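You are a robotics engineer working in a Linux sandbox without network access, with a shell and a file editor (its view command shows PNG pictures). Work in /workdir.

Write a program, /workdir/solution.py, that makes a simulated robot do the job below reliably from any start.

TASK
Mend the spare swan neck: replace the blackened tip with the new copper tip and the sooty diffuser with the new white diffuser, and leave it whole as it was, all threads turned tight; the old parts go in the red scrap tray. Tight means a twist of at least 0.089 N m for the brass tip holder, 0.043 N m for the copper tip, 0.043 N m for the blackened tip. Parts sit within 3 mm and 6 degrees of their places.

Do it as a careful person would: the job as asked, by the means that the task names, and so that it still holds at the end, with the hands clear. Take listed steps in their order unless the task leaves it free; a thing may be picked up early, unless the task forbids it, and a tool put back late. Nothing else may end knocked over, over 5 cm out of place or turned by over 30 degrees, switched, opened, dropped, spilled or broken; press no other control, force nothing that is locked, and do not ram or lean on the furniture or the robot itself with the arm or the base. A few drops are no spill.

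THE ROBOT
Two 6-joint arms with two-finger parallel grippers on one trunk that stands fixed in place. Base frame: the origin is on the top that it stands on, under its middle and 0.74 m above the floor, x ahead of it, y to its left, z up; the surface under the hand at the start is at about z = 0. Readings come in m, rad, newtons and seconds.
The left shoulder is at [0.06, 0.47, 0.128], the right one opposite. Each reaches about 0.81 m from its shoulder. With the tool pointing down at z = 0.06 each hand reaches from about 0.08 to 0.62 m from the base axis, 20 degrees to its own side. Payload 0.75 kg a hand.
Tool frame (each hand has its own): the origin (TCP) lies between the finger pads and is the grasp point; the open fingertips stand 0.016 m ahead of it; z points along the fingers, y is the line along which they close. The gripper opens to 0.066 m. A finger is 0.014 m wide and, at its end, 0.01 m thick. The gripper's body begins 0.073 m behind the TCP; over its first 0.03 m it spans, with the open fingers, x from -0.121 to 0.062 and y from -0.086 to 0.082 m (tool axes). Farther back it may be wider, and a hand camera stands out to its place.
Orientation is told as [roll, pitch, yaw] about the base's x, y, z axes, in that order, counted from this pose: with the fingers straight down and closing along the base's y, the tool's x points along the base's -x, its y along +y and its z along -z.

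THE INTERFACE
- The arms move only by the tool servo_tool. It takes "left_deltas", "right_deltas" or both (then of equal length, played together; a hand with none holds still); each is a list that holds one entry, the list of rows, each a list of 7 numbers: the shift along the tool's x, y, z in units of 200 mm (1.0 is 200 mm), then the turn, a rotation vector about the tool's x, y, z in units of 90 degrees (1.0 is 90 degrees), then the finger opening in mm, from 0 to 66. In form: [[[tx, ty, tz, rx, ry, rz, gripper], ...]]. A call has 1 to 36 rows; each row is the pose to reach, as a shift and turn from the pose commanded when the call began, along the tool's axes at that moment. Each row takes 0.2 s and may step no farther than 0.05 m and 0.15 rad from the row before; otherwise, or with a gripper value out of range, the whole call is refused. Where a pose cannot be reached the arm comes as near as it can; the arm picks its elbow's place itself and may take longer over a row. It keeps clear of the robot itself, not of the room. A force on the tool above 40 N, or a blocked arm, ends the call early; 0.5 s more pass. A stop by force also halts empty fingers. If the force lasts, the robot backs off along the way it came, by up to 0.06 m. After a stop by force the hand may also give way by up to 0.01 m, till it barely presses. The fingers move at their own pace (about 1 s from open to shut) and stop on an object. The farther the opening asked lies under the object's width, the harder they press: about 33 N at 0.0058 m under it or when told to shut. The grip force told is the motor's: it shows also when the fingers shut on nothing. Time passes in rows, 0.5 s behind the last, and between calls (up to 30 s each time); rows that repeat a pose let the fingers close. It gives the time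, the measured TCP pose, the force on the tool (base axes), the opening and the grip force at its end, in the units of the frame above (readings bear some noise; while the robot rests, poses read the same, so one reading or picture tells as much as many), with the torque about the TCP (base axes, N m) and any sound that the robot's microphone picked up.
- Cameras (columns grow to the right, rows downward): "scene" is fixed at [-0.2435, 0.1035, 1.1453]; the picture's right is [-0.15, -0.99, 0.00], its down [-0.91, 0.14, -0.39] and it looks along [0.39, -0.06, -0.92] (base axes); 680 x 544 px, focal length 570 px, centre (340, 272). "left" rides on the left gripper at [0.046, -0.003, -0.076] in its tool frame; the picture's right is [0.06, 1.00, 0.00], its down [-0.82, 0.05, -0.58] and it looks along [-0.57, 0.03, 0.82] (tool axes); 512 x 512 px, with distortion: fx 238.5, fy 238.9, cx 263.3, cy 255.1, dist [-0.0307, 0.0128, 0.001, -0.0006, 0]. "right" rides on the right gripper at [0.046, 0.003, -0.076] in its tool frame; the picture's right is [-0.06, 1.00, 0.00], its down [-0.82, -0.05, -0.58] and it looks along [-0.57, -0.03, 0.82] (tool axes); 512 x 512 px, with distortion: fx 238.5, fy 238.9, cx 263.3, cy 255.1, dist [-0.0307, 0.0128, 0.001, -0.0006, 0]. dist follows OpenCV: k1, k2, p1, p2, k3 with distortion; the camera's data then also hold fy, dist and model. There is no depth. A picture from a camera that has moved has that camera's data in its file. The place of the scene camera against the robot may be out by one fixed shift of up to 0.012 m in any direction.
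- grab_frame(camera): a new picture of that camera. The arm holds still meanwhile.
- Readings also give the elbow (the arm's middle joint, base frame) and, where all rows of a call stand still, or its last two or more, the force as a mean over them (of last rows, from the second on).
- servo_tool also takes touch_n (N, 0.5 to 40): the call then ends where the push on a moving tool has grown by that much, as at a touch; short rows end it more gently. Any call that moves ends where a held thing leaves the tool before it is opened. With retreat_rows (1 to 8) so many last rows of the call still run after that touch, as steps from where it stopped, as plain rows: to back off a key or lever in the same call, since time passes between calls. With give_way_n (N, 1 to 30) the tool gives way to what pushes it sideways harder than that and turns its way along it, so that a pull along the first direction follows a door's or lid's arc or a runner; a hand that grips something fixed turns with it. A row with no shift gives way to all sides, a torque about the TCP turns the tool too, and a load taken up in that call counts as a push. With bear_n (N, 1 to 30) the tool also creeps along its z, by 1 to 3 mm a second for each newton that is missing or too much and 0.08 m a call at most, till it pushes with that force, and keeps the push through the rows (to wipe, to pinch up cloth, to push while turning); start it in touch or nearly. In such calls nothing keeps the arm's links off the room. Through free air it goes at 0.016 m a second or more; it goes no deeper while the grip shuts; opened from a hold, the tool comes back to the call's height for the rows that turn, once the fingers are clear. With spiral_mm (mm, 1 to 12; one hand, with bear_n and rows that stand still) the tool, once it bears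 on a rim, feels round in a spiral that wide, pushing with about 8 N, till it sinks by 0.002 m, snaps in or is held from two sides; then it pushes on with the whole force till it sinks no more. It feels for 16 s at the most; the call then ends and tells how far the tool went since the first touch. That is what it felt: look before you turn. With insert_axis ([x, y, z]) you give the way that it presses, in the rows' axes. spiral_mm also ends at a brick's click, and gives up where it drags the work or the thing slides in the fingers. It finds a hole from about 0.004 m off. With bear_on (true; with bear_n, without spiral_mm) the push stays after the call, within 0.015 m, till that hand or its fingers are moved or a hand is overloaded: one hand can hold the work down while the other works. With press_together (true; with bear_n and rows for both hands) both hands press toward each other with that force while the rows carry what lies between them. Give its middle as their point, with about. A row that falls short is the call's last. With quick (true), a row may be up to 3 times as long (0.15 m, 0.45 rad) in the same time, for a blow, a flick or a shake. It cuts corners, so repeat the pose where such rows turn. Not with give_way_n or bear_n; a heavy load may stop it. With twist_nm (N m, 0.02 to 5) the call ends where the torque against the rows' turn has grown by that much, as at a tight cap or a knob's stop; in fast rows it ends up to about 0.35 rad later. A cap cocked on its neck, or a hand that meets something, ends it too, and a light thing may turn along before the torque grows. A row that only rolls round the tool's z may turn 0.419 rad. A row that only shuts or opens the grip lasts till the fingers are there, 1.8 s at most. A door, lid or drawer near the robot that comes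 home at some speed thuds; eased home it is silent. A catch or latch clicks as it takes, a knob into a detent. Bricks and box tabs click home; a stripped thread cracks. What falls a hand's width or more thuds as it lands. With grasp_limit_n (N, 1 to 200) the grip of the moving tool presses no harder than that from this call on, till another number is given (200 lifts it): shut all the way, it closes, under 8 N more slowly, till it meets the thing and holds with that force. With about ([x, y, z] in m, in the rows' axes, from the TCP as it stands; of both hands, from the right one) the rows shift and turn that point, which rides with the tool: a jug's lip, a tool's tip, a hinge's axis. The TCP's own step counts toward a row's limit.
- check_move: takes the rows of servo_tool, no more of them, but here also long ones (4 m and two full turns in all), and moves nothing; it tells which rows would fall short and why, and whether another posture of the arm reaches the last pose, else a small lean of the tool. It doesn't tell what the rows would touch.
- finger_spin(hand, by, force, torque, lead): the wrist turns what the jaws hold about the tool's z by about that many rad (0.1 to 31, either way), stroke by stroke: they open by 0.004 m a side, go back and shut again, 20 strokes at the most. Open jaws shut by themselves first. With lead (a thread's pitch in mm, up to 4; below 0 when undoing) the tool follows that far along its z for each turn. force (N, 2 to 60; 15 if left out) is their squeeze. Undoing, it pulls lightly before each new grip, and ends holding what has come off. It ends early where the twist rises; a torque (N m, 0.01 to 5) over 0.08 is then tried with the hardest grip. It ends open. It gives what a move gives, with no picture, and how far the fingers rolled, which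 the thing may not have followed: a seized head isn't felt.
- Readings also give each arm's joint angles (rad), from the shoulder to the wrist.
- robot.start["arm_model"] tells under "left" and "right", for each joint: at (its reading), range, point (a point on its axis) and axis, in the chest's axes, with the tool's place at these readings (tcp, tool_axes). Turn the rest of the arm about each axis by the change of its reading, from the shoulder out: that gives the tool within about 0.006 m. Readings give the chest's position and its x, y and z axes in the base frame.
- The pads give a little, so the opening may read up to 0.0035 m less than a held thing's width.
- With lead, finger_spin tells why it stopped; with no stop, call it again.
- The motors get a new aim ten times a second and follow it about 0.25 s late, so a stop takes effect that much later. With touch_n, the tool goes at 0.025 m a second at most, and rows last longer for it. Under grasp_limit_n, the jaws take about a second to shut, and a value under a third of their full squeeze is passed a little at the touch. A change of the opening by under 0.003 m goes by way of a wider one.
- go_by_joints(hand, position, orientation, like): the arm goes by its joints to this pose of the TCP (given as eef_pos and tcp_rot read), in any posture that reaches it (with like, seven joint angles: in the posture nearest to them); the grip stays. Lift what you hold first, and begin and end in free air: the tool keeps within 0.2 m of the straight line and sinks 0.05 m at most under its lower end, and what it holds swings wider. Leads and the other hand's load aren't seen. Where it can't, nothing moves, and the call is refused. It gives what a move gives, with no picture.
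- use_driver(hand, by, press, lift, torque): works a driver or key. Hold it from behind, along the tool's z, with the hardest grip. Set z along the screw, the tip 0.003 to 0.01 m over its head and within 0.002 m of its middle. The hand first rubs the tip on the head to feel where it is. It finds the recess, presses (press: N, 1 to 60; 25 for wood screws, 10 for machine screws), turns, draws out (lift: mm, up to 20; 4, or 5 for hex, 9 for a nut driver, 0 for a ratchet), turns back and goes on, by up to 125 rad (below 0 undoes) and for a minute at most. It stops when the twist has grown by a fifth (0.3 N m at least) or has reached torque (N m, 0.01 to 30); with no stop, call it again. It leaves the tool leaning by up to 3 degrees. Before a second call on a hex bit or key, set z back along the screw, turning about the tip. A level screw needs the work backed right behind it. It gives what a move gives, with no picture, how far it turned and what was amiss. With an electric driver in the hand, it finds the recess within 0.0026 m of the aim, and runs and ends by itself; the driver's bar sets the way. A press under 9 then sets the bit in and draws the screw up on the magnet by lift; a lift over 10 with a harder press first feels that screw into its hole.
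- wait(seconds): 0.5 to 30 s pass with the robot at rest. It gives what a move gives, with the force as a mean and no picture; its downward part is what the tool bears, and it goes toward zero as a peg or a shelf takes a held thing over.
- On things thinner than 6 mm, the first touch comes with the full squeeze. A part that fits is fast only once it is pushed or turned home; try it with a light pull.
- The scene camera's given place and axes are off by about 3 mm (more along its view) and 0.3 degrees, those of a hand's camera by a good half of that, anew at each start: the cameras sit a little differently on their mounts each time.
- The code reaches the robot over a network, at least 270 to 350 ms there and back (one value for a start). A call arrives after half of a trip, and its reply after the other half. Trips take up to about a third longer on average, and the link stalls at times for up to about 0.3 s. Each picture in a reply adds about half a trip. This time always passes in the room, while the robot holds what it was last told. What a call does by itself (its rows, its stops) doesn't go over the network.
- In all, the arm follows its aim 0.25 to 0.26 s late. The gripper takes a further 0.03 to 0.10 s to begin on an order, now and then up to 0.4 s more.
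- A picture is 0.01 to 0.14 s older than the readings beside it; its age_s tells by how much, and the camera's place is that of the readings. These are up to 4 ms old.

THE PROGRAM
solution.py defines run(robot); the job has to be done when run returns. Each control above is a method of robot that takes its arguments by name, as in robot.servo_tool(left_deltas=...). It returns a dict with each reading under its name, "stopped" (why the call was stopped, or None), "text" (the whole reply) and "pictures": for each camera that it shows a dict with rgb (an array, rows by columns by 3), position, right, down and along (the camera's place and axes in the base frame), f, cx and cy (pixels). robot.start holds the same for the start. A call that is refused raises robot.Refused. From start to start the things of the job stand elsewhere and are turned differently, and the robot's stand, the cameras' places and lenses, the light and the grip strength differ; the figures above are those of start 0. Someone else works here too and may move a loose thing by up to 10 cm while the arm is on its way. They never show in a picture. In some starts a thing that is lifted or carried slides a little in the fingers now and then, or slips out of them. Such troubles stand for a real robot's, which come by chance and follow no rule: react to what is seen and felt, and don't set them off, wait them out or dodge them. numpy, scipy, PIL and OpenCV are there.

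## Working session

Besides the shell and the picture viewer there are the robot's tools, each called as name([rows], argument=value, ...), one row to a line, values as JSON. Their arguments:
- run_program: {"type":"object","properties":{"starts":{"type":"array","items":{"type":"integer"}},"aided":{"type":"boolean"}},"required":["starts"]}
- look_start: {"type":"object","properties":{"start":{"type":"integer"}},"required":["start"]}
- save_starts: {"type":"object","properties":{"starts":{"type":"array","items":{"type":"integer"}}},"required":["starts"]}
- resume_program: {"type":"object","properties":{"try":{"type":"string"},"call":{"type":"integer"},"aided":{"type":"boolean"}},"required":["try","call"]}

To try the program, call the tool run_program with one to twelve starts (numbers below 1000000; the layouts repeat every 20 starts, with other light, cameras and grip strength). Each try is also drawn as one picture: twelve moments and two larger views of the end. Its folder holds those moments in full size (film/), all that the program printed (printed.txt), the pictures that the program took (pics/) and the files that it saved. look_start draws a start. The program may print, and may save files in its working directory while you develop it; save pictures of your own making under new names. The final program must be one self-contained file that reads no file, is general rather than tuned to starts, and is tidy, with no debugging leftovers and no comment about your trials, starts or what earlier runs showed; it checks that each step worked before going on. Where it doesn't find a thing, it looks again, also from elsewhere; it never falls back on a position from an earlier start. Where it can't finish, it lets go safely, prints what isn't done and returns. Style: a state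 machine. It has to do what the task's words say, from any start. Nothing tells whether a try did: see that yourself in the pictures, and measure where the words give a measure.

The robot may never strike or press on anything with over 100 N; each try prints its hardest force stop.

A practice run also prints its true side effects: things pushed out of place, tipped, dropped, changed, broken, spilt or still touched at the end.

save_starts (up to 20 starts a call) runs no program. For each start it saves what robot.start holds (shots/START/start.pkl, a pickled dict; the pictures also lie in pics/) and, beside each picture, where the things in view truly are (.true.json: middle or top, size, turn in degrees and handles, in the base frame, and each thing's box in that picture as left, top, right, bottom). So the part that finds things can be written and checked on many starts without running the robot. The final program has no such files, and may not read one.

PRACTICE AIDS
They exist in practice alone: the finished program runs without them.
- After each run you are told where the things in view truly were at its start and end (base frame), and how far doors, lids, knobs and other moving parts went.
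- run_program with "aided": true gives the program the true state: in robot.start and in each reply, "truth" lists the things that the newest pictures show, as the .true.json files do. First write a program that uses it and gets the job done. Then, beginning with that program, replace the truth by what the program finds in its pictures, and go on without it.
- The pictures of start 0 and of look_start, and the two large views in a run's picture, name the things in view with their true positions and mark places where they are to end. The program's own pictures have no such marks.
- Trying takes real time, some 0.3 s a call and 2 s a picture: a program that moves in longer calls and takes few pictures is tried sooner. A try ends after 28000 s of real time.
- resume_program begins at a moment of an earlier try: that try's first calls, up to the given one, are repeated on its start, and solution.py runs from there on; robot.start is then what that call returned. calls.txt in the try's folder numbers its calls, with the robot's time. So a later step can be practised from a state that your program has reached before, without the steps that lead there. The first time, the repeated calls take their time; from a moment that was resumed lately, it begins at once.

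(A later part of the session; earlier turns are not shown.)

```bash
cd /workdir; cat src/b_shapes.py; cat dev/x7.py dev/x3.py dev/log.py dev/build.py
```

```text
# ------------------------------------------------------------------------------------------ shapes
# A shape tells the edges that an eye at a given place sees: points, tangents and outward directions.
# `tint` is the mix of red, green and blue that rises from the shape to its surroundings, if one does.


class Box:
    def __init__(self, low, high, tint=None, colour=None):
        self.low, self.high, self.tint, self.colour = np.array(low), np.array(high), tint, colour
        self.middle = np.r_[(self.low + self.high)[:2] / 2, self.high[2]]

    def distance(self, points):
        return np.maximum(self.low - points, points - self.high).max(-1)

    def edges(self, eye):
        found = []
        for along in range(3):
            a, b = (along + 1) % 3, (along + 2) % 3
            for sign_a, sign_b in grid([-1, 1], [-1, 1]):
                outward = np.eye(3)[a] * sign_a + np.eye(3)[b] * sign_b
                corner = np.where(outward > 0, self.high, self.low)
                facing = (eye - corner) * outward > 0
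                if facing[a] != facing[b]:
                    steps = np.arange(.003, (self.high - self.low)[along] - .002, .0025)[:, None]
                    tangent = np.eye(3)[along]
                    found.append(np.broadcast_arrays(corner + steps * tangent, tangent, outward))
        return np.concatenate(found, 1)


class Lathe:
    """A turned shape about z. `profile` lists (radius, height) in mm, up the outside and down the
    bore; `rims` are the corners that show as edges and `walls` the stretches whose outline does."""
    tint = None

    def __init__(self, profile, rims, walls):
        self.profile, self.rims, self.walls = np.array(profile) / 1000, rims, walls
        self.radius, self.top = self.profile.max(0)
        self.bounds = Box([-self.radius, -self.radius, 0], [self.radius, self.radius, self.top])
        self.hull = np.r_[self.hoop(1, 0), self.hoop(1, self.top)]
        self.body = np.r_[self.hoop(.6, .4 * self.top), self.hoop(.75, .9 * self.top)]

    def hoop(self, share, height):
        angles = np.linspace(0, 2 * np.pi, 12, endpoint=False)
        return share * self.radius * np.stack([np.cos(angles), np.sin(angles), 0 * angles], 1) + height * UP

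    def flanks(self, eye):
        """Points that show just beside the shape, to its left and right."""
        side, height = grid([-1, 1], [.1, .3, .5, .7, .9]).T[..., None]
        return side * unit(np.cross(UP, eye)) * (self.radius + .005) + height * self.top * UP

    def lying(self, yaw):
        """Its pose on its side, with its middle over the origin and its top toward `yaw`."""
        return pose(UP * self.radius, turn(UP * yaw)) @ pose([-self.top / 2, 0, 0], turn([0, np.pi / 2, 0]))

    def upended(self, place):
        return place @ pose(UP * self.top, turn([np.pi, 0, 0]))

    def edges(self, eye):
        found = []
        for radius, height in self.profile[list(self.rims)]:
            angles = np.linspace(0, 2 * np.pi, int(max(12, radius / .0002)), endpoint=False)
            radial = np.stack([np.cos(angles), np.sin(angles), 0 * angles], 1)
            found.append([radius * radial + height * UP, np.cross(UP, radial), radial])
        for wall in self.walls:
            (r0, z0), (r1, z1) = self.profile[wall:wall + 2]
            taper = (r1 - r0) / (z1 - z0)
            cosine = (r0 + taper * (eye[2] - z0)) / max(norm(eye[:2]), 1e-6)
            for side in (-1, 1) if abs(cosine) < .9 else ():
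                angle = np.arctan2(eye[1], eye[0]) + side * np.arccos(cosine)
                radial = np.array([np.cos(angle), np.sin(angle), 0])
                tangent = taper * radial + UP
                steps = np.arange(.001, z1 - z0, .002)[:, None]
                found.append(np.broadcast_arrays(r0 * radial + z0 * UP + steps * tangent, tangent, radial))
        found = np.concatenate(found, 1)
        return found[:, ~self.hides(found[0], eye)]

    def hides(self, points, eye, margin=-.0001):
        """Whether the line of sight to each point passes through the shape's material."""
        sight = points[:, None] + unit(eye - points)[:, None] * np.geomspace(.001, .2, 40)[:, None]
        radius, height = norm(sight[..., :2], axis=-1) - margin, sight[..., 2]
        inside = np.zeros(radius.shape, bool)
        for (r0, z0), (r1, z1) in zip(self.profile, np.roll(self.profile, -1, 0)):
            if z0 != z1:
                crossed = (height > z0) != (height > z1)
                inside ^= crossed & (radius < r0 + (height - z0) * (r1 - r0) / (z1 - z0))
        return inside.any(1)


class Stack:
    """Turned shapes on one axis, each with the height of its foot."""
    tint = None

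    def __init__(self, *layers):
        self.layers = layers
        self.top = max(shape.top + height for shape, height in layers)

    def edges(self, eye):
        found = []
        for shape, height in self.layers:
            edges = shape.edges(eye - UP * height)
            edges[0] += UP * height
            hidden = np.zeros(edges.shape[1], bool)
            for other, level in self.layers:
                if other is not shape:
                    hidden |= other.hides(edges[0] - UP * level, eye - UP * level)
            found.append(edges[:, ~hidden])
        return np.concatenate(found, 1)


class Fingers:
    """The outline of both fingers as the hand camera sees it, in the tool frame."""
    tint = (1, 1, 1)
    corners = np.array([[15.6, 18.4, -18.], [9.45, 0., 17.25], [-.77, -.12, 16.95], [-17.7, 4.6, -29.25]]) / 1000

    def __init__(self, opening):
        self.sides = [(self.corners + [0, opening / 2, 0]) * [1, sign, 1] for sign in (-1, 1)]

    def edges(self, eye):
        found = []
        for side, sign in zip(self.sides, (-1, 1)):
            outwards = [[1, 0, 1], [0, -sign, 0], [0, -sign, 0]]
            for start, end, outward, count in zip(side, side[1:], outwards, (16, 8, 16)):
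                steps = np.linspace(.15, .85, count)[:, None]
                found.append(np.broadcast_arrays(start + steps * (end - start), end - start, outward))
        return np.concatenate(found, 1)


def is_blue(red, green, blue):
    return (blue > 1.3 * red) & (blue > 1.13 * green) & (blue > .17)


def is_wood(red, green, blue):
    return (red > 1.3 * blue) & (green > 1.15 * blue) & (green > .72 * red) & (red > .15)


def is_red(red, green, blue):
    return (red > 2 * green) & (green < 1.3 * blue) & (red > .2)


def is_copper(red, green, blue):
    return (red > 1.28 * green) & (green > 1.1 * blue) & (red > .18)


def is_brass(red, green, blue):
    return (red > 1.1 * green) & (green > 1.5 * blue)


def is_dark(red, green, blue):
    return red + green + blue < 1.35


def is_white(red, green, blue):
    return (red < 1.15 * blue) & (green > 1.06)


def is_warm(red, green, blue):
    return (red > 1.03 * blue) & (red < 1.2 * blue) & (green > .35)


PLATE = Box([-.095, -.055, .004], [.055, .055, .0195], (2, 0, -1), is_blue)
BOARD = Box([-.0606, -.0407, .003], [.0606, .0407, .019], (-1, 0, 1.7), is_wood)
TRAY = Box([-.063, -.0485, .001], [.063, .0485, .028], (-.7, 1, 0), is_red)
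ABOVE_PLATE = np.r_[grid([-.075, -.0625, -.05], [-.012, 0, .012], [.04, .055]),
                    grid([-.03, -.015], [0], [.045]), grid([0], [0], np.arange(.08, .15, .01))]
ROUND_PLATE = np.r_[grid([-.105, .065], span(.06, .015), [.01]), grid(span(.08, .016) - .02, [-.065, .065], [.01])]

CLAMP = Box([-.11, -.028, 0], [-.035, .028, .062])
TUBE = Box([-.045, -.014, 0], [.014, .014, .128])
LEAFLET = Box([0, -.212, -.05], [.3, .212, .3])

NECK = Lathe([(13.3, 103.5), (13.8, 111.5), (10.5, 112), (10.6, 128.3), (4, 128.3), (3.9, 149), (3.2, 150), (0, 150),
              (0, 103.5)], rims=(0, 1, 2, 3, 6), walls=(0, 2, 4))
DIFFUSER = Lathe([(9.9, 0), (9.85, 16), (4.6, 15.8), (4.6, 0)], rims=(0, 1, 2), walls=(0,))
HOLDER = Lathe([(7.05, 0), (7, 8), (8, 8), (8, 18), (7, 18), (6.75, 26.2), (3.5, 25.7), (3.5, 13), (5, 13), (5, 0)],
               rims=(0, 5, 6, 9), walls=(0, 4))
TIP = Lathe([(3, 0), (3, 6), (5, 6), (4.85, 25), (3.2, 30), (0, 30), (0, 0)], rims=(0, 2, 4), walls=(0, 2, 3))
SHROUD = Lathe([(13.8, 0), (14, 59), (11.1, 84), (8.5, 84), (11, 59), (11, 0)], rims=(0, 2, 3), walls=(0, 1))



RESUME = ('057_start1109', 291)

# drop harness: opens the fingers for a moment in mid-carry
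_HAZ = globals().get('HAZARD', .007)
_rows0, _DROPS = Arm.rows, {}
def _rows(s, path):
    import sys
    rows = _rows0(s, path); job = _J[0]; part = job.part; key = (len(job.plan), part.name)
    if sys._getframe(1).f_code.co_name == 'play' and part.site == HELD and len(path) > 7 and _DROPS.get(key, 0) < 1 + (part is job.bench.shroud):
        rng = np.random.default_rng(int(s.reply['clock'] * 1000)); hits = np.flatnonzero(rng.random(len(path) - 5) < _HAZ)
        if len(hits):
            _DROPS[key] = _DROPS.get(key, 0) + 1
            for r in rows[0][hits[0]:hits[0] + 4]: r[6] = part.width * 1000 + 12
            print('DROP [%d] %s at %s' % (len(_LOG), part.name, (s.chain.true_pose(path[hits[0] + 2]) @ part.place)[:3, 3] * 1000))
    return rows
Arm.rows = _rows


# ---- dev wrapper
import pickle as _pk, traceback as _tb, time as _time
np.set_printoptions(precision=1, suppress=True, linewidth=200)
_LOG, _IMS, _J = [], [], []
_OUT, _print = [], print
def print(*a, **k):
    _OUT.append(' '.join(str(x) for x in a))
    if not _OUT[-1].startswith((' ', 'Done')) or 'thud' in _OUT[-1]: _print(_OUT[-1].strip()[-600:])
class _Rec:
    def __init__(s, r): s.r = r; s.start = r.start; s.Refused = r.Refused; _LOG.append(('start', {}, r.start))
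    def __getattr__(s, n):
        def f(**kw):
            o = getattr(s.r, n)(**kw); _LOG.append((n, kw, o))
            for l in o['text'].split('\n'):
                if 'heard' in l or 'sound' in l: print('      [%d] %s' % (len(_LOG) - 1, l[:120]))
            return o
        return f
def _crop(v, sh, P, text, size=320):
    eye = v.eye(P); px = v.outline(eye, sh)[1]
    c = (px.min(0) + px.max(0)) / 2; half = max(14, (px.max(0) - px.min(0)).max() * .65); k = size / (2 * half)
    M = np.array([[k, 0, -(c[0] - half) * k], [0, k, -(c[1] - half) * k]])
    im = cv2.warpAffine(np.clip(v.rgb[..., ::-1] * 200, 0, 255).astype(np.uint8), M, (size, size), flags=cv2.INTER_CUBIC)
    for q, s in zip(px, sample(v.clear, px)): cv2.circle(im, tuple((M @ np.r_[q, 1] * 16).astype(int)), 10, (0, 255, 0) if s > .9 else (0, 0, 255), -1, cv2.LINE_AA, 4)
    cv2.putText(im, text, (3, 16), 0, .5, (0, 255, 255), 1); _IMS.append(im)
_locate, _FITS = locate, []
def locate(views, shape, place, reach, tilt=0.):
    import sys
    P, share = _locate(views, shape, place, reach, tilt); who = sys._getframe(1).f_code.co_name.replace('<genexpr>', 'refine')
    if who != 'refine' and 'scan' not in [f.name for f in _tb.extract_stack()] and not (who == 'look' and reach[2] != .004 and share < _FITS[-1][5] + .1):
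        d = (inv(place) @ P)
        print('    %s [%d] at %s moved %s tilt %s share %.2f' % (who, len(_LOG) - 1, P[:3, 3] * 1000, d[:3, 3] * 1000, np.degrees(P[:2, 2]), share))
        _FITS.append((who, [v.n for v in views], [v.camera for v in views], [n for n in ('TIP', 'HOLDER', 'DIFFUSER', 'SHROUD') if globals()[n] is shape] or [([n for n in ('NECK', 'TIP', 'HOLDER', 'DIFFUSER', 'SHROUD') if globals()[n] is s][0], h) for s, h in shape.layers], P, share, _J[0].sight.mount))
        try: _crop(views[-1], shape, P, '%d %s %.2f' % (len(_LOG) - 1, who, share))
        except Exception as e: print('crop', e)
    return P, share
_refine = refine
def refine(views, shape, place, reach):
    P, share = _refine(views, shape, place, reach)
    if len(views) > 1:
        print('    refine [%d] at %s moved %s axis %s share %.2f' % (len(_LOG) - 1, P[:3, 3] * 1000, (P - place)[:3, 3] * 1000, P[:3, 2] * 100, share))
        try: _crop(views[-1], shape, P, '%d refine %.2f' % (len(_LOG) - 1, share))
        except Exception as e: print('crop', e)
    return P, share
def _wrap(cls, name, after):
    f = getattr(cls, name)
    def g(s, *a, **k):
        n = len(_LOG); r = f(s, *a, **k); after(s, r, n); return r
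    g.__name__ = name; setattr(cls, name, g)
def _truth(part=None):
    T = {}
    for n, kw, o in _LOG:
        for t in o.get('truth', []): T[t['name']] = t
    return ' '.join('%s%s/%d/%d' % (k[:5], np.round(np.array(t['centre']) * 1000).astype(int), t['yaw'], t['tilt']) for k, t in T.items() if 'centre' in t and 'tilt' in t and k[:4] not in ('neck', 'spar') and (part is None or part.name in k))
_SNAP = {}
def _state(s, r, n):
    a = s.arm; _SNAP[len(_LOG) - 1] = _pk.dumps(([(p.site, p.place, p.level) for p in s.bench.parts], s.bench.leaflet, s.bench.scrap_area, s.bench.neck, s.bench.board, s.bench.tray, a.chain.errors, s.sight.mount, len(s.plan), a.opening, a.command, a.least_width, getattr(r, '__name__', None)))
    print('  [%d] t=%.0f -> %s  tool %s w %.4f %s' % (len(_LOG) - 1, s.arm.reply['clock'], getattr(r, '__name__', r), s.arm.tool[:3, 3] * 1000, s.arm.width, _truth(s.part if getattr(r, '__name__', '') != 'next_step' else None) if getattr(r, '__name__', '') in ('next_step', 'lift', 'grip_loose', 'find') else ''))
for _n in 'survey find grip_mounted grip_loose secure unscrew lift park scrap mount screw check recover stand_up'.split():
    if hasattr(Job, _n): _wrap(Job, _n, _state)
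_wrap(Job, 'tighten', lambda s, r, n: print('    tighten', r, ' '.join('%.0f' % (o['right_wrist_torque'][2] * 100) for _, _, o in _LOG[n:])))
_wrap(Job, 'snap_home', lambda s, r, n: print('    snap_home', [(round(o['right_eef_pos'][2] * 1000, 1), round(o['right_ft_force'][2]), o.get('heard')) for _, _, o in _LOG[n - 1:]]))
_wrap(Job, 'lower', lambda s, r, n: print('    lower left %.1f calls %d' % (r * 1000, len(_LOG) - n), [bool(o['stopped']) for _, _, o in _LOG[n:]]))
_wrap(Job, 'set_down', lambda s, r, n: print('    set_down', [round(o['right_eef_pos'][2] * 1000, 1) for _, _, o in _LOG[n:]], _LOG[-1][2]['right_ft_force']))
_wrap(Job, 'comes_away', lambda s, r, n: print('    pull', r, [round(o['right_eef_pos'][2] * 1000, 1) for _, _, o in _LOG[n - 1:] if 'right_eef_pos' in o]))
_wrap(Job, 'look_at_tray', lambda s, r, n: print('    tray area %.0f' % (r * 1e6), s.bench.tray[:3, 3] * 1000))
_wrap(Job, 'candidates', lambda s, r, n: print('    candidates [%d]' % (n - 1), [(np.round(p[:3, 3] * 1000).tolist(), np.round(p[:3, 2], 1).tolist()) for p in r[:3]]))
_wrap(Job, 'choose_grip', lambda s, r, n: print('    grip', len(_LOG) - n, np.round(r[0], 2).tolist(), 'z', np.round(s.arm.chain.true_pose(r[0])[:3, 2], 2).tolist(), 'room %.1f' % (1000 * s.bench.room(s.arm.chain.true_pose(r[0]), r[2], s.part))))
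_wrap(Arm, 'settle', lambda s, r, n: len(_LOG) - n > 5 and print('    settle', len(_LOG) - n))
_wrap(Sight, 'look', lambda s, r, n: setattr(r, 'n', len(_LOG) - 1))
_wrap(Sight, 'calibrate', lambda s, r, n: print('    errors', np.degrees(s.arm.chain.errors), r[0][:3, 3] * 1000, r[1][:3, 3] * 1000))
def _resume(rec):
    if 'RESUME' not in globals(): return None
    d, k = '/workdir/runs/%s/' % RESUME[0], RESUME[1]; snap = _pk.load(open(d + 'snap.pkl', 'rb')); now = rec.start
    _LOG[:] = _pk.load(open(d + 'log.pkl', 'rb'))[:k + 1]; rec.start = _LOG[0][2]; _SNAP.update({j: v for j, v in snap.items() if j <= k})
    if 'right_eef_pos' in now: _LOG[k] = _LOG[k][:2] + (now,)
    return _pk.loads(snap[k])
def run(robot):
    rec = _Rec(robot); old = _resume(rec)
    job = Job(rec); _J.append(job)
    if old:
        parts, b.leaflet, b.scrap_area, b.neck, b.board, b.tray, a.chain.errors, job.sight.mount, left, a.opening, a.command, a.least_width, name = (b := job.bench) and (a := job.arm) and old
        for part, (site, place, level) in zip(b.parts, parts): part.site, part.place, part.level = site, place, level
        job.plan.insert(0, (b.new_tip, job.park, 'move tip')); job.plan = job.plan[len(job.plan) - left:]; job.surveyed = True; job.part, job.goal, _ = job.plan[0]
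        a.reply = [o for _, _, o in _LOG if 'right_eef_pos' in o][-1]; job.survey = getattr(job, name, None)
    try: globals().get('main', Job.run)(job)
    except Exception: print(_tb.format_exc())
    print('cpu %.0f calls %d pics %d' % (_time.process_time(), len(_LOG), sum(n == 'grab_frame' for n, _, _ in _LOG)))
    open('detail.txt', 'w').write('\n'.join(_OUT) + '\n')
    _pk.dump(_SNAP, open('snap.pkl', 'wb')); _pk.dump((job.arm.chain.errors, job.sight.mount, job.bench.neck, job.bench.board, job.bench.tray, job.bench.leaflet), open('cal.pkl', 'wb'))
    _pk.dump(_LOG, open('log.pkl', 'wb')); _pk.dump(_FITS, open('fits.pkl', 'wb'))
    for k in range(0, len(_IMS), 24):
        ims = _IMS[k:k + 24]; ims += [ims[0] * 0] * (-len(ims) % 6)
        cv2.imwrite('fits%d.png' % (k // 24), np.vstack([np.hstack(ims[i:i + 6]) for i in range(0, len(ims), 6)]))
import glob,sys
src=''.join(open(f).read() for f in sorted(glob.glob('/workdir/src/*.py'))).rstrip()+'\n'
open('/workdir/dev/sol.py','w').write(src)
if len(sys.argv)>1:
    open('/workdir/solution.py','w').write(src+''.join(open(f).read() for f in sys.argv[1:] if f!='final'))
```

```bash
cd /workdir; sed -n 270,308p src/h_job.py; cat src/g_bench.py; grep -n "def stands" -A4 src/*.py
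```

```text
        return [place for place, share in sorted(found, key=lambda result: -result[1]) if share > .52]

    def outlooks(self, point):
        """Pairs of stances that look at a point from two sides: from over it, or else from farther inward."""
        arm, inward = self.arm, unit((HOME - point) * [1, 1, 0])
        for back, height, twist in grid([0, .07, .14], [.14, .19, .24, .28], [0, -1.5]):
            spot = self.above(point + back * inward, height)
            roll = wrapped(arm.azimuth(spot) - bearing(point - spot)) + twist / 3 if back else twist
            yield [arm.stance(spot, np.clip(roll, -1.9, 1.9) + side) for side in (1., -1.)]

    def confirm(self, place):
        """Looks closely at a place from two sides. Gives the part's pose and the share of its edges that show."""
        arm, part, views = self.arm, self.part, []
        for stances in self.outlooks(apply(place, UP * part.shape.top / 2)):
            way = [*self.route(stances[0]), stances[1]]
            if self.room_along(way[-3:], OPEN) > .01 and arm.reaches(*way):
                break
        else:
            return place, 0.
        self.travel(stances[0])
        views.append(self.look())
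        arm.glide(stances[1])
        views.append(self.look())
        place, share = refine(views, part.shape, place, .01)
        return place, share * (apply(place, part.shape.hull)[:, 2].min() > self.bench.board[2, 3] - .007)

    def sightings(self):
        """Where the part may stand or lie: at its last place, round about it, or anywhere on the table."""
        part, tried = self.part, []
        if part.site == LOOSE:
            yield part.place
        postures = [np.eye(4)], [part.shape.lying(yaw) for yaw in np.arange(15) * np.pi / 15]
        last = self.above(np.minimum(part.place[:3, 3], [.3, -.05, 0]), .26)
        for view in itertools.chain((self.look_from(last, roll) for roll in (1.2, -1.2)), self.lookouts()):
            for place in self.candidates(part, view, postures)[:2]:
                if all(norm((place - other)[:3, 3]) > .012 or place[:3, 2] @ other[:3, 2] < .8 for other in tried):
                    tried.append(place)
                    yield place

# ------------------------------------------------------------------------------------------- bench

ON_NECK, LOOSE, HELD, LOST, SCRAPPED = 'on the neck', 'loose', 'in the hand', 'lost', 'in the tray'
WALL, SIDE = .6, -.8  # the most x and the least y that the hand goes to
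SCREEN = Box([-.5, -1.5, .25], [.31, -.735, 1.])  # it hangs close beside the table


class Part:
    """`seat` is the height of its foot on the neck and `entry` the height at which the foot first meets
    its mate. `grip` is the height of the TCP over the foot, `width` what the fingers read on it, and
    `twist` the torque that it is turned to."""

    def __init__(self, name, shape, colour, site, seat, entry, grip, width, pitch=0., twist=0.):
        self.name, self.shape, self.colour, self.site = name, shape, colour, site
        self.seat, self.entry, self.grip, self.width = seat, entry, grip, width
        self.pitch, self.twist = pitch, twist
        self.level = seat  # the height of its foot while it is on the neck
        self.place = None  # the pose of its foot: in the base frame, or in the tool frame while it is held

    def width_for(self, tool):
        """What the fingers read on it in this pose: its width, or its length where they take it end to end."""
        endwise = self.site == LOOSE and abs(self.place[:3, 2] @ tool[:3, 1]) > .7
        return self.shape.top - .001 if endwise else self.width


def hand_points(opening):
    """Points on the gripper and the wrist in the tool frame, and the room that each should have."""
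    back, across, out, side = grid(np.arange(0, .09, .005), [-1, 0, 1], [0, 1], [-1, 1]).T
    fingers = np.c_[across * (.007 + .22 * back), side * (opening / 2 + out * (.01 + .45 * back)), .016 - back]
    rail = grid(np.linspace(-.04, .035, 6), np.linspace(-.086, .086, 13), [-.073, -.092, -.11])
    cameras = grid(np.linspace(-.121, .062, 14), span(.033, .0165), [-.073, -.092, -.11, -.14])
    body = np.r_[rail, cameras, grid(span(.06, .03), span(.06, .03), [-.17, -.2, -.23, -.26])]
    return np.r_[fingers, body], np.r_[.0015 + .08 * back, np.full(len(body), .008)]


class Bench:
    """What is known of the things on the table."""

    def __init__(self):
        tip = dict(seat=.164, entry=.168, grip=.025, width=.0085, pitch=.001, twist=.1)
        diffuser = dict(seat=.128, entry=.15, grip=.0205, width=.0182)
        self.old_diffuser = Part('sooty diffuser', DIFFUSER, is_dark, ON_NECK, **diffuser)
        self.new_diffuser = Part('white diffuser', DIFFUSER, is_white, LOOSE, **diffuser)
        self.holder = Part('tip holder', HOLDER, is_brass, ON_NECK, .144, .149, .023, .0136, .00125, .165)
        self.old_tip = Part('blackened tip', TIP, is_dark, ON_NECK, **tip)
        self.new_tip = Part('copper tip', TIP, is_copper, LOOSE, **tip)
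        self.shroud = Part('shroud', SHROUD, is_warm, ON_NECK, .112, .144, .053, .0266)
        self.parts = self.old_diffuser, self.new_diffuser, self.holder, self.old_tip, self.new_tip, self.shroud
        self.neck = self.board = self.tray = self.leaflet = None
        self.scrap_area = 0.  # how much of the tray's floor the old parts cover

    def place(self, part):
        """The pose of a part that is not in the hand. The holder's flats face along its y."""
        return self.neck @ pose(UP * part.level, turn(UP * np.pi / 2)) if part.site == ON_NECK else part.place

    def seat_is_taken(self, part):
        return any(other is not part and other.shape is part.shape and other.site == ON_NECK for other in self.parts)

    def stack(self):
        parts = [part for part in self.parts if part.site == ON_NECK]
        if self.shroud in parts:
            parts = [self.shroud]
        return Stack((NECK, 0), *[(part.shape, part.level) for part in parts])

    def summit(self):
        return self.neck[2, 3] + self.stack().top

    def ground(self, points):
        """The points under these on which a part can rest: on the table, the board, the plate or in the tray."""
        level = np.full(points.shape[:-1], self.board[2, 3])
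        for box, place, height in ((BOARD, self.board, .02), (PLATE, self.neck, .02), (TRAY, self.tray, .004)):
            local = apply(inv(place), points) * [1, 1, 0] + UP * box.middle[2] / 2
            level[box.distance(local) < 0] += height
        return points * [1, 1, 0] + level[..., None] * UP

    def tiles(self):
        """Patches of all the points that a part may rest on, in front of the leaflet and beside it."""
        middles = grid(np.arange(-.025, .6, .05), np.arange(-.725, .3, .05), [0])
        middles = middles[LEAFLET.distance(apply(inv(self.leaflet), middles)) > -.005]
        return self.ground(middles[:, None] + grid(span(.025, .0025), span(.025, .0025), [0]))

    def distance(self, points, without=None):
        """How far each point is from the nearest thing on the table."""
        boxes = [(PLATE, self.neck), (CLAMP, self.neck), (TUBE, self.neck), (NECK.bounds, self.neck),
                 (BOARD, self.board), (TRAY, self.tray), (LEAFLET, self.leaflet)]
        for part in self.parts:
            if part is not without and part.site in (ON_NECK, LOOSE):
                boxes.append((part.shape.bounds, self.place(part)))
        return np.min([box.distance(apply(inv(place), points)) for box, place in boxes if place is not None], 0)

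    def room(self, tool, opening, part):
        """How much room the hand has to spare in this pose, with the part that it holds or is to take.
        It is to stay over the table."""
        points, needed = hand_points(opening)
        if part.site == HELD:
            load = apply(part.place, part.shape.hull)
            points, needed = np.r_[points, load], np.r_[needed, np.zeros(len(load))]
        points = apply(tool, points)
        x, y, z = points.T
        gaps = self.distance(points, part), z - self.board[2, 3] + .002, WALL - x, y - SIDE, SCREEN.distance(points)
        return (np.min(gaps, 0) - needed).min()


src/a_geometry.py:68:def stands(place):
src/a_geometry.py-69-    return abs(place[2, 2]) > .9
src/a_geometry.py-70-
src/a_geometry.py-71-
src/a_geometry.py-72-def squared_up(axes):
```

```bash
cd /workdir; cat src/e_arm.py; ls runs | tail -15
```

```text
class Trouble(Exception):
    """A step has not worked."""


class Slipped(Trouble):
    """The part has left the fingers."""


class Arm:
    """The right arm. Its targets are joint readings; `stance` gives them for a true pose of the tool."""

    def __init__(self, robot):
        self.robot, self.reply, self.chain = robot, robot.start, Chain(robot.start)
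        self.opening = 66.
        self.command = None  # the joints last commanded, unknown after a stop
        self.least_width = 0.  # fingers that read less than this have lost their part

    @property
    def joints(self):
        return read_joints(self.chain, self.reply)

    @property
    def tool(self):
        return self.chain.true_pose(self.joints)

    @property
    def width(self):
        return self.reply['right_width']

    @property
    def propped(self):
        """Whether the hand, or what it holds, presses down on something."""
        return self.reply['right_ft_force'][2] > 7

    def azimuth(self, point):
        return bearing(point - self.chain.shoulder)

    def stance(self, point, roll=0., lean=0., held=(0, 0, 0), bank=0.):
        """Puts `held`, a point of the tool frame, at `point`. The fingers point down, rolled clockwise out
        of the arm's plane, leaning forward (away from the camera) and banked to one side."""
        azimuth = self.azimuth(point)
        rotation = turn(UP * (azimuth - roll)) @ turn([bank, 0, 0]) @ turn([0, -lean, 0]) @ FINGERS_DOWN
        target = pose(point - rotation @ held, rotation)
        return self.chain.joints_for(target, np.array([azimuth, .2, 1.4, 0, 1.5, roll]))

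    def offset(self, joints, shift):
        return self.chain.joints_for(shifted(self.chain.true_pose(joints), shift), joints)

    def line(self, start, end, step):
        """Joints along a straight line of the tool, in steps that one row can take."""
        joints = np.r_[start[:5], 0]
        first, last = self.chain.forward(joints), self.chain.forward(np.r_[end[:5], 0])
        shift, swing, roll = last[:3, 3] - first[:3, 3], turn_between(first, last), end[5] - start[5]
        count = int(np.ceil(max(1, norm(shift) / step, (norm(swing) + abs(roll)) / .11)))
        path = []
        for share in np.arange(1, count + 1) / count:
            joints = self.chain.solve(pose(first[:3, 3] + share * shift, turn(share * swing) @ first[:3, :3]), joints)
            path.append(joints + ROLL * (start[5] + share * roll))
        return path

    def rows(self, path):
        if self.command is None:
            self.relax()
        origin, rows, last = inv(self.chain.forward(self.command)), [], np.zeros(3)
        for joints in path:
            move = origin @ self.chain.forward(joints)
            short = turn_between(np.eye(3), move)
            last = min(short, short - FULL_TURN * unit(short), key=lambda vector: norm(vector - last))
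            rows.append(np.r_[move[:3, 3] / .2, last / (np.pi / 2), self.opening].tolist())
        return [rows]

    def reaches(self, *targets):
        """Whether the arm can go through these targets without meeting the robot or the end of a joint."""
        path, start = [], self.joints
        for target in targets:
            leg, start = self.line(start, target, .03), target
            path += leg[::-1][::len(leg) // 5 + 1][::-1]
        commands = [joints - self.chain.lag(joints)[0] for joints in path]
        return 'every row is in reach' in self.robot.check_move(right_deltas=self.rows(commands))['text']

    def relax(self):
        """Commands the pose that the arm is in, so that it presses on nothing."""
        command = self.joints - self.chain.lag(self.joints)[0]
        tool = self.chain.forward(command)
        self.reply = self.robot.go_by_joints(
            hand='right', position=tool[:3, 3].tolist(), like=np.insert(command, 2, 0).tolist(),
            orientation=Rotation.from_matrix(tool[:3, :3] @ FINGERS_DOWN).as_euler('xyz').tolist())
        self.command = command

    def play(self, path, **limits):
        """Sends these commands, and tells whether they ran to their end."""
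        for first in range(0, len(path), 36):
            part = path[first:first + 36]
            self.reply = self.robot.servo_tool(right_deltas=self.rows(part), **limits)
            stop = self.reply['stopped']
            short = [float(shift) + float(angle) / 10
                     for shift, angle in re.findall(r'short by ([\d.]+) m and ([\d.]+) rad', self.reply['text'])]
            self.command = None if stop or short else part[-1]
            if self.least_width and (self.width < self.least_width or 'left the tool' in (stop or '')):
                raise Slipped('the part has slipped out of the fingers')
            if max(short, default=0) > .006 or stop and not limits:
                raise Trouble(f'the arm was held up ({stop or "out of reach"})')
            if stop:
                return False
        return True

    def fingers(self, opening):
        """Opens the fingers to so many metres; 0 grips with the whole force."""
        self.opening, self.least_width = opening * 1000, 0.
        self.reply = self.robot.servo_tool(right_deltas=[[[0.] * 6 + [self.opening]] * 2])
        if self.reply['stopped']:
            self.command = None

    def glide(self, target, step=.028, **limits):
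        """Goes straight to a target, leading each joint by its sag and its friction."""
        previous, sense, path = self.joints, np.zeros(6), []
        for joints in self.line(previous, target, step):
            sense, previous = np.clip(sense + np.clip((joints - previous) / .002, -1, 1), -1, 1), joints
            sag, friction = self.chain.lag(joints)
            path.append(joints - sag + sense * friction)
        return self.play(path if limits else path + [path[-1]] * 2 + [target - sag], **limits)

    def settle(self, target, step=.01, strict=True):
        """Repeats a glide till the tool rests within a fraction of a millimetre of the target, aiming beyond it
        where a joint sticks. Unless `strict`, some millimetres will do, and it keeps clear of what it meets."""
        beyond = np.zeros(6)
        for attempt in range(12 if strict else 5):
            self.glide(target + beyond, step)
            miss = self.tool[:3, 3] - self.chain.true_pose(target)[:3, 3]
            if norm(miss * [1, 1, .6]) < .0006 + .00005 * attempt:
                return
            if self.propped and miss[2] > 0:
                if strict or miss[2] > .005:
                    break
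                target, beyond = self.offset(target, UP * (miss[2] + .0005)), np.zeros(6)
            elif attempt > 1:
                beyond = np.clip(beyond + .4 * (target - self.joints), -.01, .01)
        if strict or norm(miss) > .005:
            raise Trouble('the hand does not come to its place')

    def backed(self, joints, height):
        """The stance that lies so much higher, back along the fingers if they lean."""
        along = self.chain.true_pose(joints)[:3, 2]
        return self.offset(joints, height * (UP if along[2] < -.99 else along / min(along[2], -.5)))

    def rise(self, height, step=.01):
        self.glide(self.backed(self.joints, height), step)

    def roll(self, angle, rise=0., rate=.14, **limits):
        """Turns the tool clockwise about its own axis, which stays where it was commanded."""
        if self.command is None:
            self.relax()
        change = self.offset(self.command, UP * rise) - self.command + ROLL * angle
        count = int(np.ceil(max(1, abs(angle) / rate)))
        return self.play([self.command + change * (row + 1) / count for row in range(count)], **limits)


060_start1298
060_start1361
061_start1109
062_start668
063_start668
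064_start1382
064_start1403
064_start1424
064_start1445
064_start1466
064_start1487
064_start1508
064_start1529
064_start1550
064_start1571
```

```bash
cd /workdir; ls runs/064_start1529; awk '/\[9[0-9][0-9]\]|\[10[0-9][0-9]\]|\[11[0-9][0-9]\]|^[a-z]/' runs/064_start1529/detail.txt | cut -c1-210 | tail -70
```

```text
cal.pkl
calls.txt
detail.txt
film
film.png
fits.pkl
fits0.png
fits1.png
fits2.png
fits3.png
fits4.png
fits5.png
fits6.png
fits7.png
log.pkl
pics
printed.txt
snap.pkl
solution.py
    look [941] at [ 417.1 -573.4   22.2] moved [ 0.3 -0.   0. ] tilt [10.3 56.4] share 0.67
    look [941] at [ 422.5 -543.7   22. ] moved [ 0.1 -0.  -0.1] tilt [-10.3 -56.4] share 0.40
  [941] t=2078 -> deliver  tool [ 418.6 -565.8   38. ] w 0.0084 
park: the part has slipped out of the fingers
  [948] t=2096 -> find  tool [ 400.6 -632.3  148.2] w 0.0210 coppe[ 398 -689    5]/169/90
    shows_on_neck [956] at [170.2 -88.1 159.1] moved [-1.   1.4 -4.5] tilt [0. 0.] share 0.30
    candidates [959] [([387.0, -685.0, 2.0], [0.5, -0.9, 0.0]), ([387.0, -684.0, 2.0], [0.3, -1.0, -0.0]), ([387.0, -685.0, 2.0], [0.6, -0.8, 0.0])]
    refine [965] at [ 389.1 -685.3    1.6] moved [ 1.8  0.  -0.4] axis [ 18.6 -98.3   0. ] share 0.52
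    candidates [968] [([384.0, -713.0, 2.0], [0.2, 1.0, 0.0]), ([384.0, -713.0, 2.0], [0.2, 1.0, 0.0]), ([384.0, -713.0, 2.0], [0.2, 1.0, -0.0])]
    refine [974] at [ 384.8 -712.5    2.1] moved [0.4 0.7 0.2] axis [22.6 97.4  0.7] share 0.87
  [974] t=2173 -> grip_loose  tool [ 386.9 -599.4  189.3] w 0.0499 coppe[ 398 -689    5]/169/90
    grip_loose [980] at [ 388.2 -711.2    2.1] moved [ 0.  -3.   2.1] tilt [13.  55.8] share 0.81
  [986] t=2204 -> lift  tool [ 394.5 -686.1   13.9] w 0.0087 coppe[ 398 -689    5]/168/90
    look [989] at [ 394.4 -675.5   20.8] moved [-0.2  0.  -0.3] tilt [13.7 55.6] share 0.47
    look [989] at [ 401.6 -646.    21.7] moved [-0.  -0.  -0.1] tilt [-13.7 -55.6] share 0.28
  [989] t=2210 -> deliver  tool [ 400.6 -650.3   33.2] w 0.0087 
    look [994] at [ 261.3 -528.7   18.1] moved [-0.5 -0.   0.2] tilt [ 0.1 -0.3] share 0.38
    look [994] at [ 262.4 -529.1   47.4] moved [0.6 0.  0.5] tilt [-0.1  0.3] share 0.28
    park [1006] at [ 259.4 -529.5    1.1] moved [-0.3 -0.  -0. ] tilt [ 0.1 -0.2] share 0.76
  [1006] t=2240 -> find  tool [ 295.8 -539.9   60.8] w 0.0283 coppe[ 264 -522   15]/-61/0
    refine [1014] at [ 258.3 -529.2   -3.1] moved [-1.   0.3 -4.2] axis [  0.4  -0.8 100. ] share 0.97
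  [1014] t=2258 -> grip_loose  tool [ 258.8 -529.7  138.5] w 0.0504 coppe[ 264 -522   15]/-61/0
    grip_loose [1020] at [ 258.7 -529.    -3.1] moved [ 0.3  0.3 -0. ] tilt [ 0.2 -0.5] share 0.89
  [1024] t=2283 -> lift  tool [ 258.6 -528.5   21.6] w 0.0088 coppe[ 264 -522   15]/-61/0
    look [1027] at [ 259.7 -528.3   20.7] moved [ 0.4 -0.  -0.4] tilt [ 0.9 -0. ] share 0.71
    look [1027] at [ 260.3 -528.4   51. ] moved [ 0.5 -0.   0.2] tilt [-0.9  0. ] share 0.48
  [1027] t=2288 -> deliver  tool [ 259.3 -528.1   45.8] w 0.0088 
    look [1031] at [168.1 -90.5 214.7] moved [-0.1  0.  -1. ] tilt [-0.1 -0.3] share 0.57
    look [1031] at [167.9 -90.8 244.6] moved [0.  0.  1.1] tilt [0.1 0.3] share 0.59
    look [1037] at [168.4 -89.2 177.9] moved [-0.1 -0.  -0.4] tilt [0.1 0.1] share 0.57
    look [1037] at [168.2 -89.4 207.9] moved [0.2 0.  0.4] tilt [-0.1 -0.1] share 0.71
    track_neck [1037] at [168.6 -88.3  -2.4] moved [-0.5 -0.3 -0. ] tilt [0. 0.] share 0.78
mount: the arm was held up (out of reach)
recover: the arm was held up (out of reach)
  [1042] t=2327 -> park  tool [169.7 -95.7 199.6] w 0.0088 
    look [1047] at [ 399.2 -640.1   38.7] moved [-0.2  0.   0.8] tilt [ -8.8 -43.6] share 0.53
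    look [1047] at [ 394.5 -663.3   19.5] moved [-0.2  0.  -1.2] tilt [ 8.8 43.6] share 0.50
  [1061] t=2371 -> find  tool [ 409.8 -596.2   49.4] w 0.0283 coppe[ 404 -641    5]/171/90
    shows_on_neck [1070] at [169.1 -87.2 159.9] moved [-1.5 -0.3 -3.7] tilt [0. 0.] share 0.36
    candidates [1074] [([392.0, -665.0, 2.0], [0.2, 1.0, -0.0]), ([392.0, -665.0, 2.0], [0.2, 1.0, 0.0]), ([392.0, -665.0, 2.0], [0.2, 1.0, -0.0])]
    refine [1080] at [ 393.4 -666.2   -1. ] moved [ 1.2 -1.5 -2.9] axis [17.  98.5 -0.4] share 0.91
  [1080] t=2426 -> grip_loose  tool [ 395.1 -649.7  139.9] w 0.0507 coppe[ 404 -641    5]/171/90
    grip_loose [1086] at [ 394.2 -671.4   -1. ] moved [-0.  -1.6 -5. ] tilt [ 9.7 56.5] share 0.86
  [1092] t=2458 -> lift  tool [ 396.8 -644.4   12.6] w 0.0085 coppe[ 402 -641    5]/171/90
    look [1095] at [ 398.1 -639.    22.8] moved [ 0.9  0.  -0.5] tilt [10.6 56.3] share 0.30
    look [1095] at [ 403.7 -609.4   22.4] moved [0.6 0.  0.3] tilt [-10.6 -56.3] share 0.31
  [1095] t=2464 -> deliver  tool [ 403.3 -612.    35.6] w 0.0085 
    look [1100] at [ 259.  -530.8   17.4] moved [ 0.5 -0.  -0.5] tilt [-0. -0.] share 0.34
    look [1100] at [ 258.9 -530.8   46.9] moved [ 0.5 -0.   1. ] tilt [0. 0.] share 0.41
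    park [1115] at [ 258.8 -530.4   -7.6] moved [-0.5 -0.5  0. ] tilt [ 0.2 -0.1] share 0.85
  [1115] t=2496 -> find  tool [ 298.5 -541.6   52.1] w 0.0284 coppe[ 267 -524   15]/-82/0
    refine [1123] at [ 261.1 -531.1   -4.5] moved [ 2.4 -0.7  3.2] axis [  0.9  -0.7 100. ] share 0.95
  [1123] t=2514 -> grip_loose  tool [ 259.  -530.7  139.7] w 0.0504 coppe[ 267 -524   15]/-82/0
    grip_loose [1129] at [ 261.8 -530.9   -4.5] moved [ 0.6  0.4 -0. ] tilt [ 0.5 -0.4] share 0.91
  [1133] t=2538 -> lift  tool [ 261.9 -532.    20.9] w 0.0084 coppe[ 267 -525   15]/-81/0
    look [1136] at [ 260.7 -531.4   21.1] moved [ 0.3 -0.  -0.1] tilt [ 1.  -0.3] share 0.61
    look [1136] at [ 261.3 -531.5   51.4] moved [ 0.3  0.  -0.3] tilt [-1.   0.3] share 0.42
  [1136] t=2543 -> deliver  tool [ 260.7 -531.5   46.6] w 0.0086 
    look [1140] at [169.6 -89.  214.2] moved [ 0.1 -0.   0.1] tilt [-0.5 -0.5] share 0.57
    look [1140] at [169.3 -89.3 244.4] moved [ 0.2  0.  -0.3] tilt [0.5 0.5] share 0.60
    look [1146] at [169.2 -89.1 177.2] moved [ 0.1 -0.  -0.1] tilt [-0.1  0.1] share 0.57
    look [1146] at [169.3 -88.9 207.7] moved [-0.1  0.  -0.4] tilt [ 0.1 -0.1] share 0.69
    track_neck [1146] at [168.6 -88.5  -2.4] moved [ 0.1 -0.  -0. ] tilt [0. 0.] share 0.77
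mount: the arm was held up (out of reach)
  [1149] t=2579 -> park  tool [167.3 -94.7 202.7] w 0.0086 
    look [1154] at [ 398.7 -639.5   41.2] moved [-0.5  0.   0.5] tilt [ -8.6 -43.6] share 0.48
    look [1154] at [ 394.2 -662.5   22. ] moved [-0.6 -0.  -0.8] tilt [ 8.6 43.6] share 0.46
  [1162] t=2616 -> find  tool [ 406.7 -596.7   56. ] w 0.0285 coppe[ 405 -634    5]/170/90
  [1162] t=2616 -> withdraw  tool [ 406.7 -596.7   56. ] w 0.0285 
cpu 273 calls 1166 pics 200
```

```bash
cd /workdir; grep -n "DROP" runs/064_start1403/detail.txt; awk '/DROP \[7/{f=1} f' runs/064_start1403/detail.txt | cut -c1-230 | head -70
```

```text
11:DROP [39] shroud at [ 242.7 -350.1  219.2]
90:DROP [239] tip holder at [ 189.4 -233.1  221.6]
167:DROP [469] sooty diffuser at [147.7 140.7  17.2]
184:DROP [508] white diffuser at [152.9 -79.1 137.7]
```

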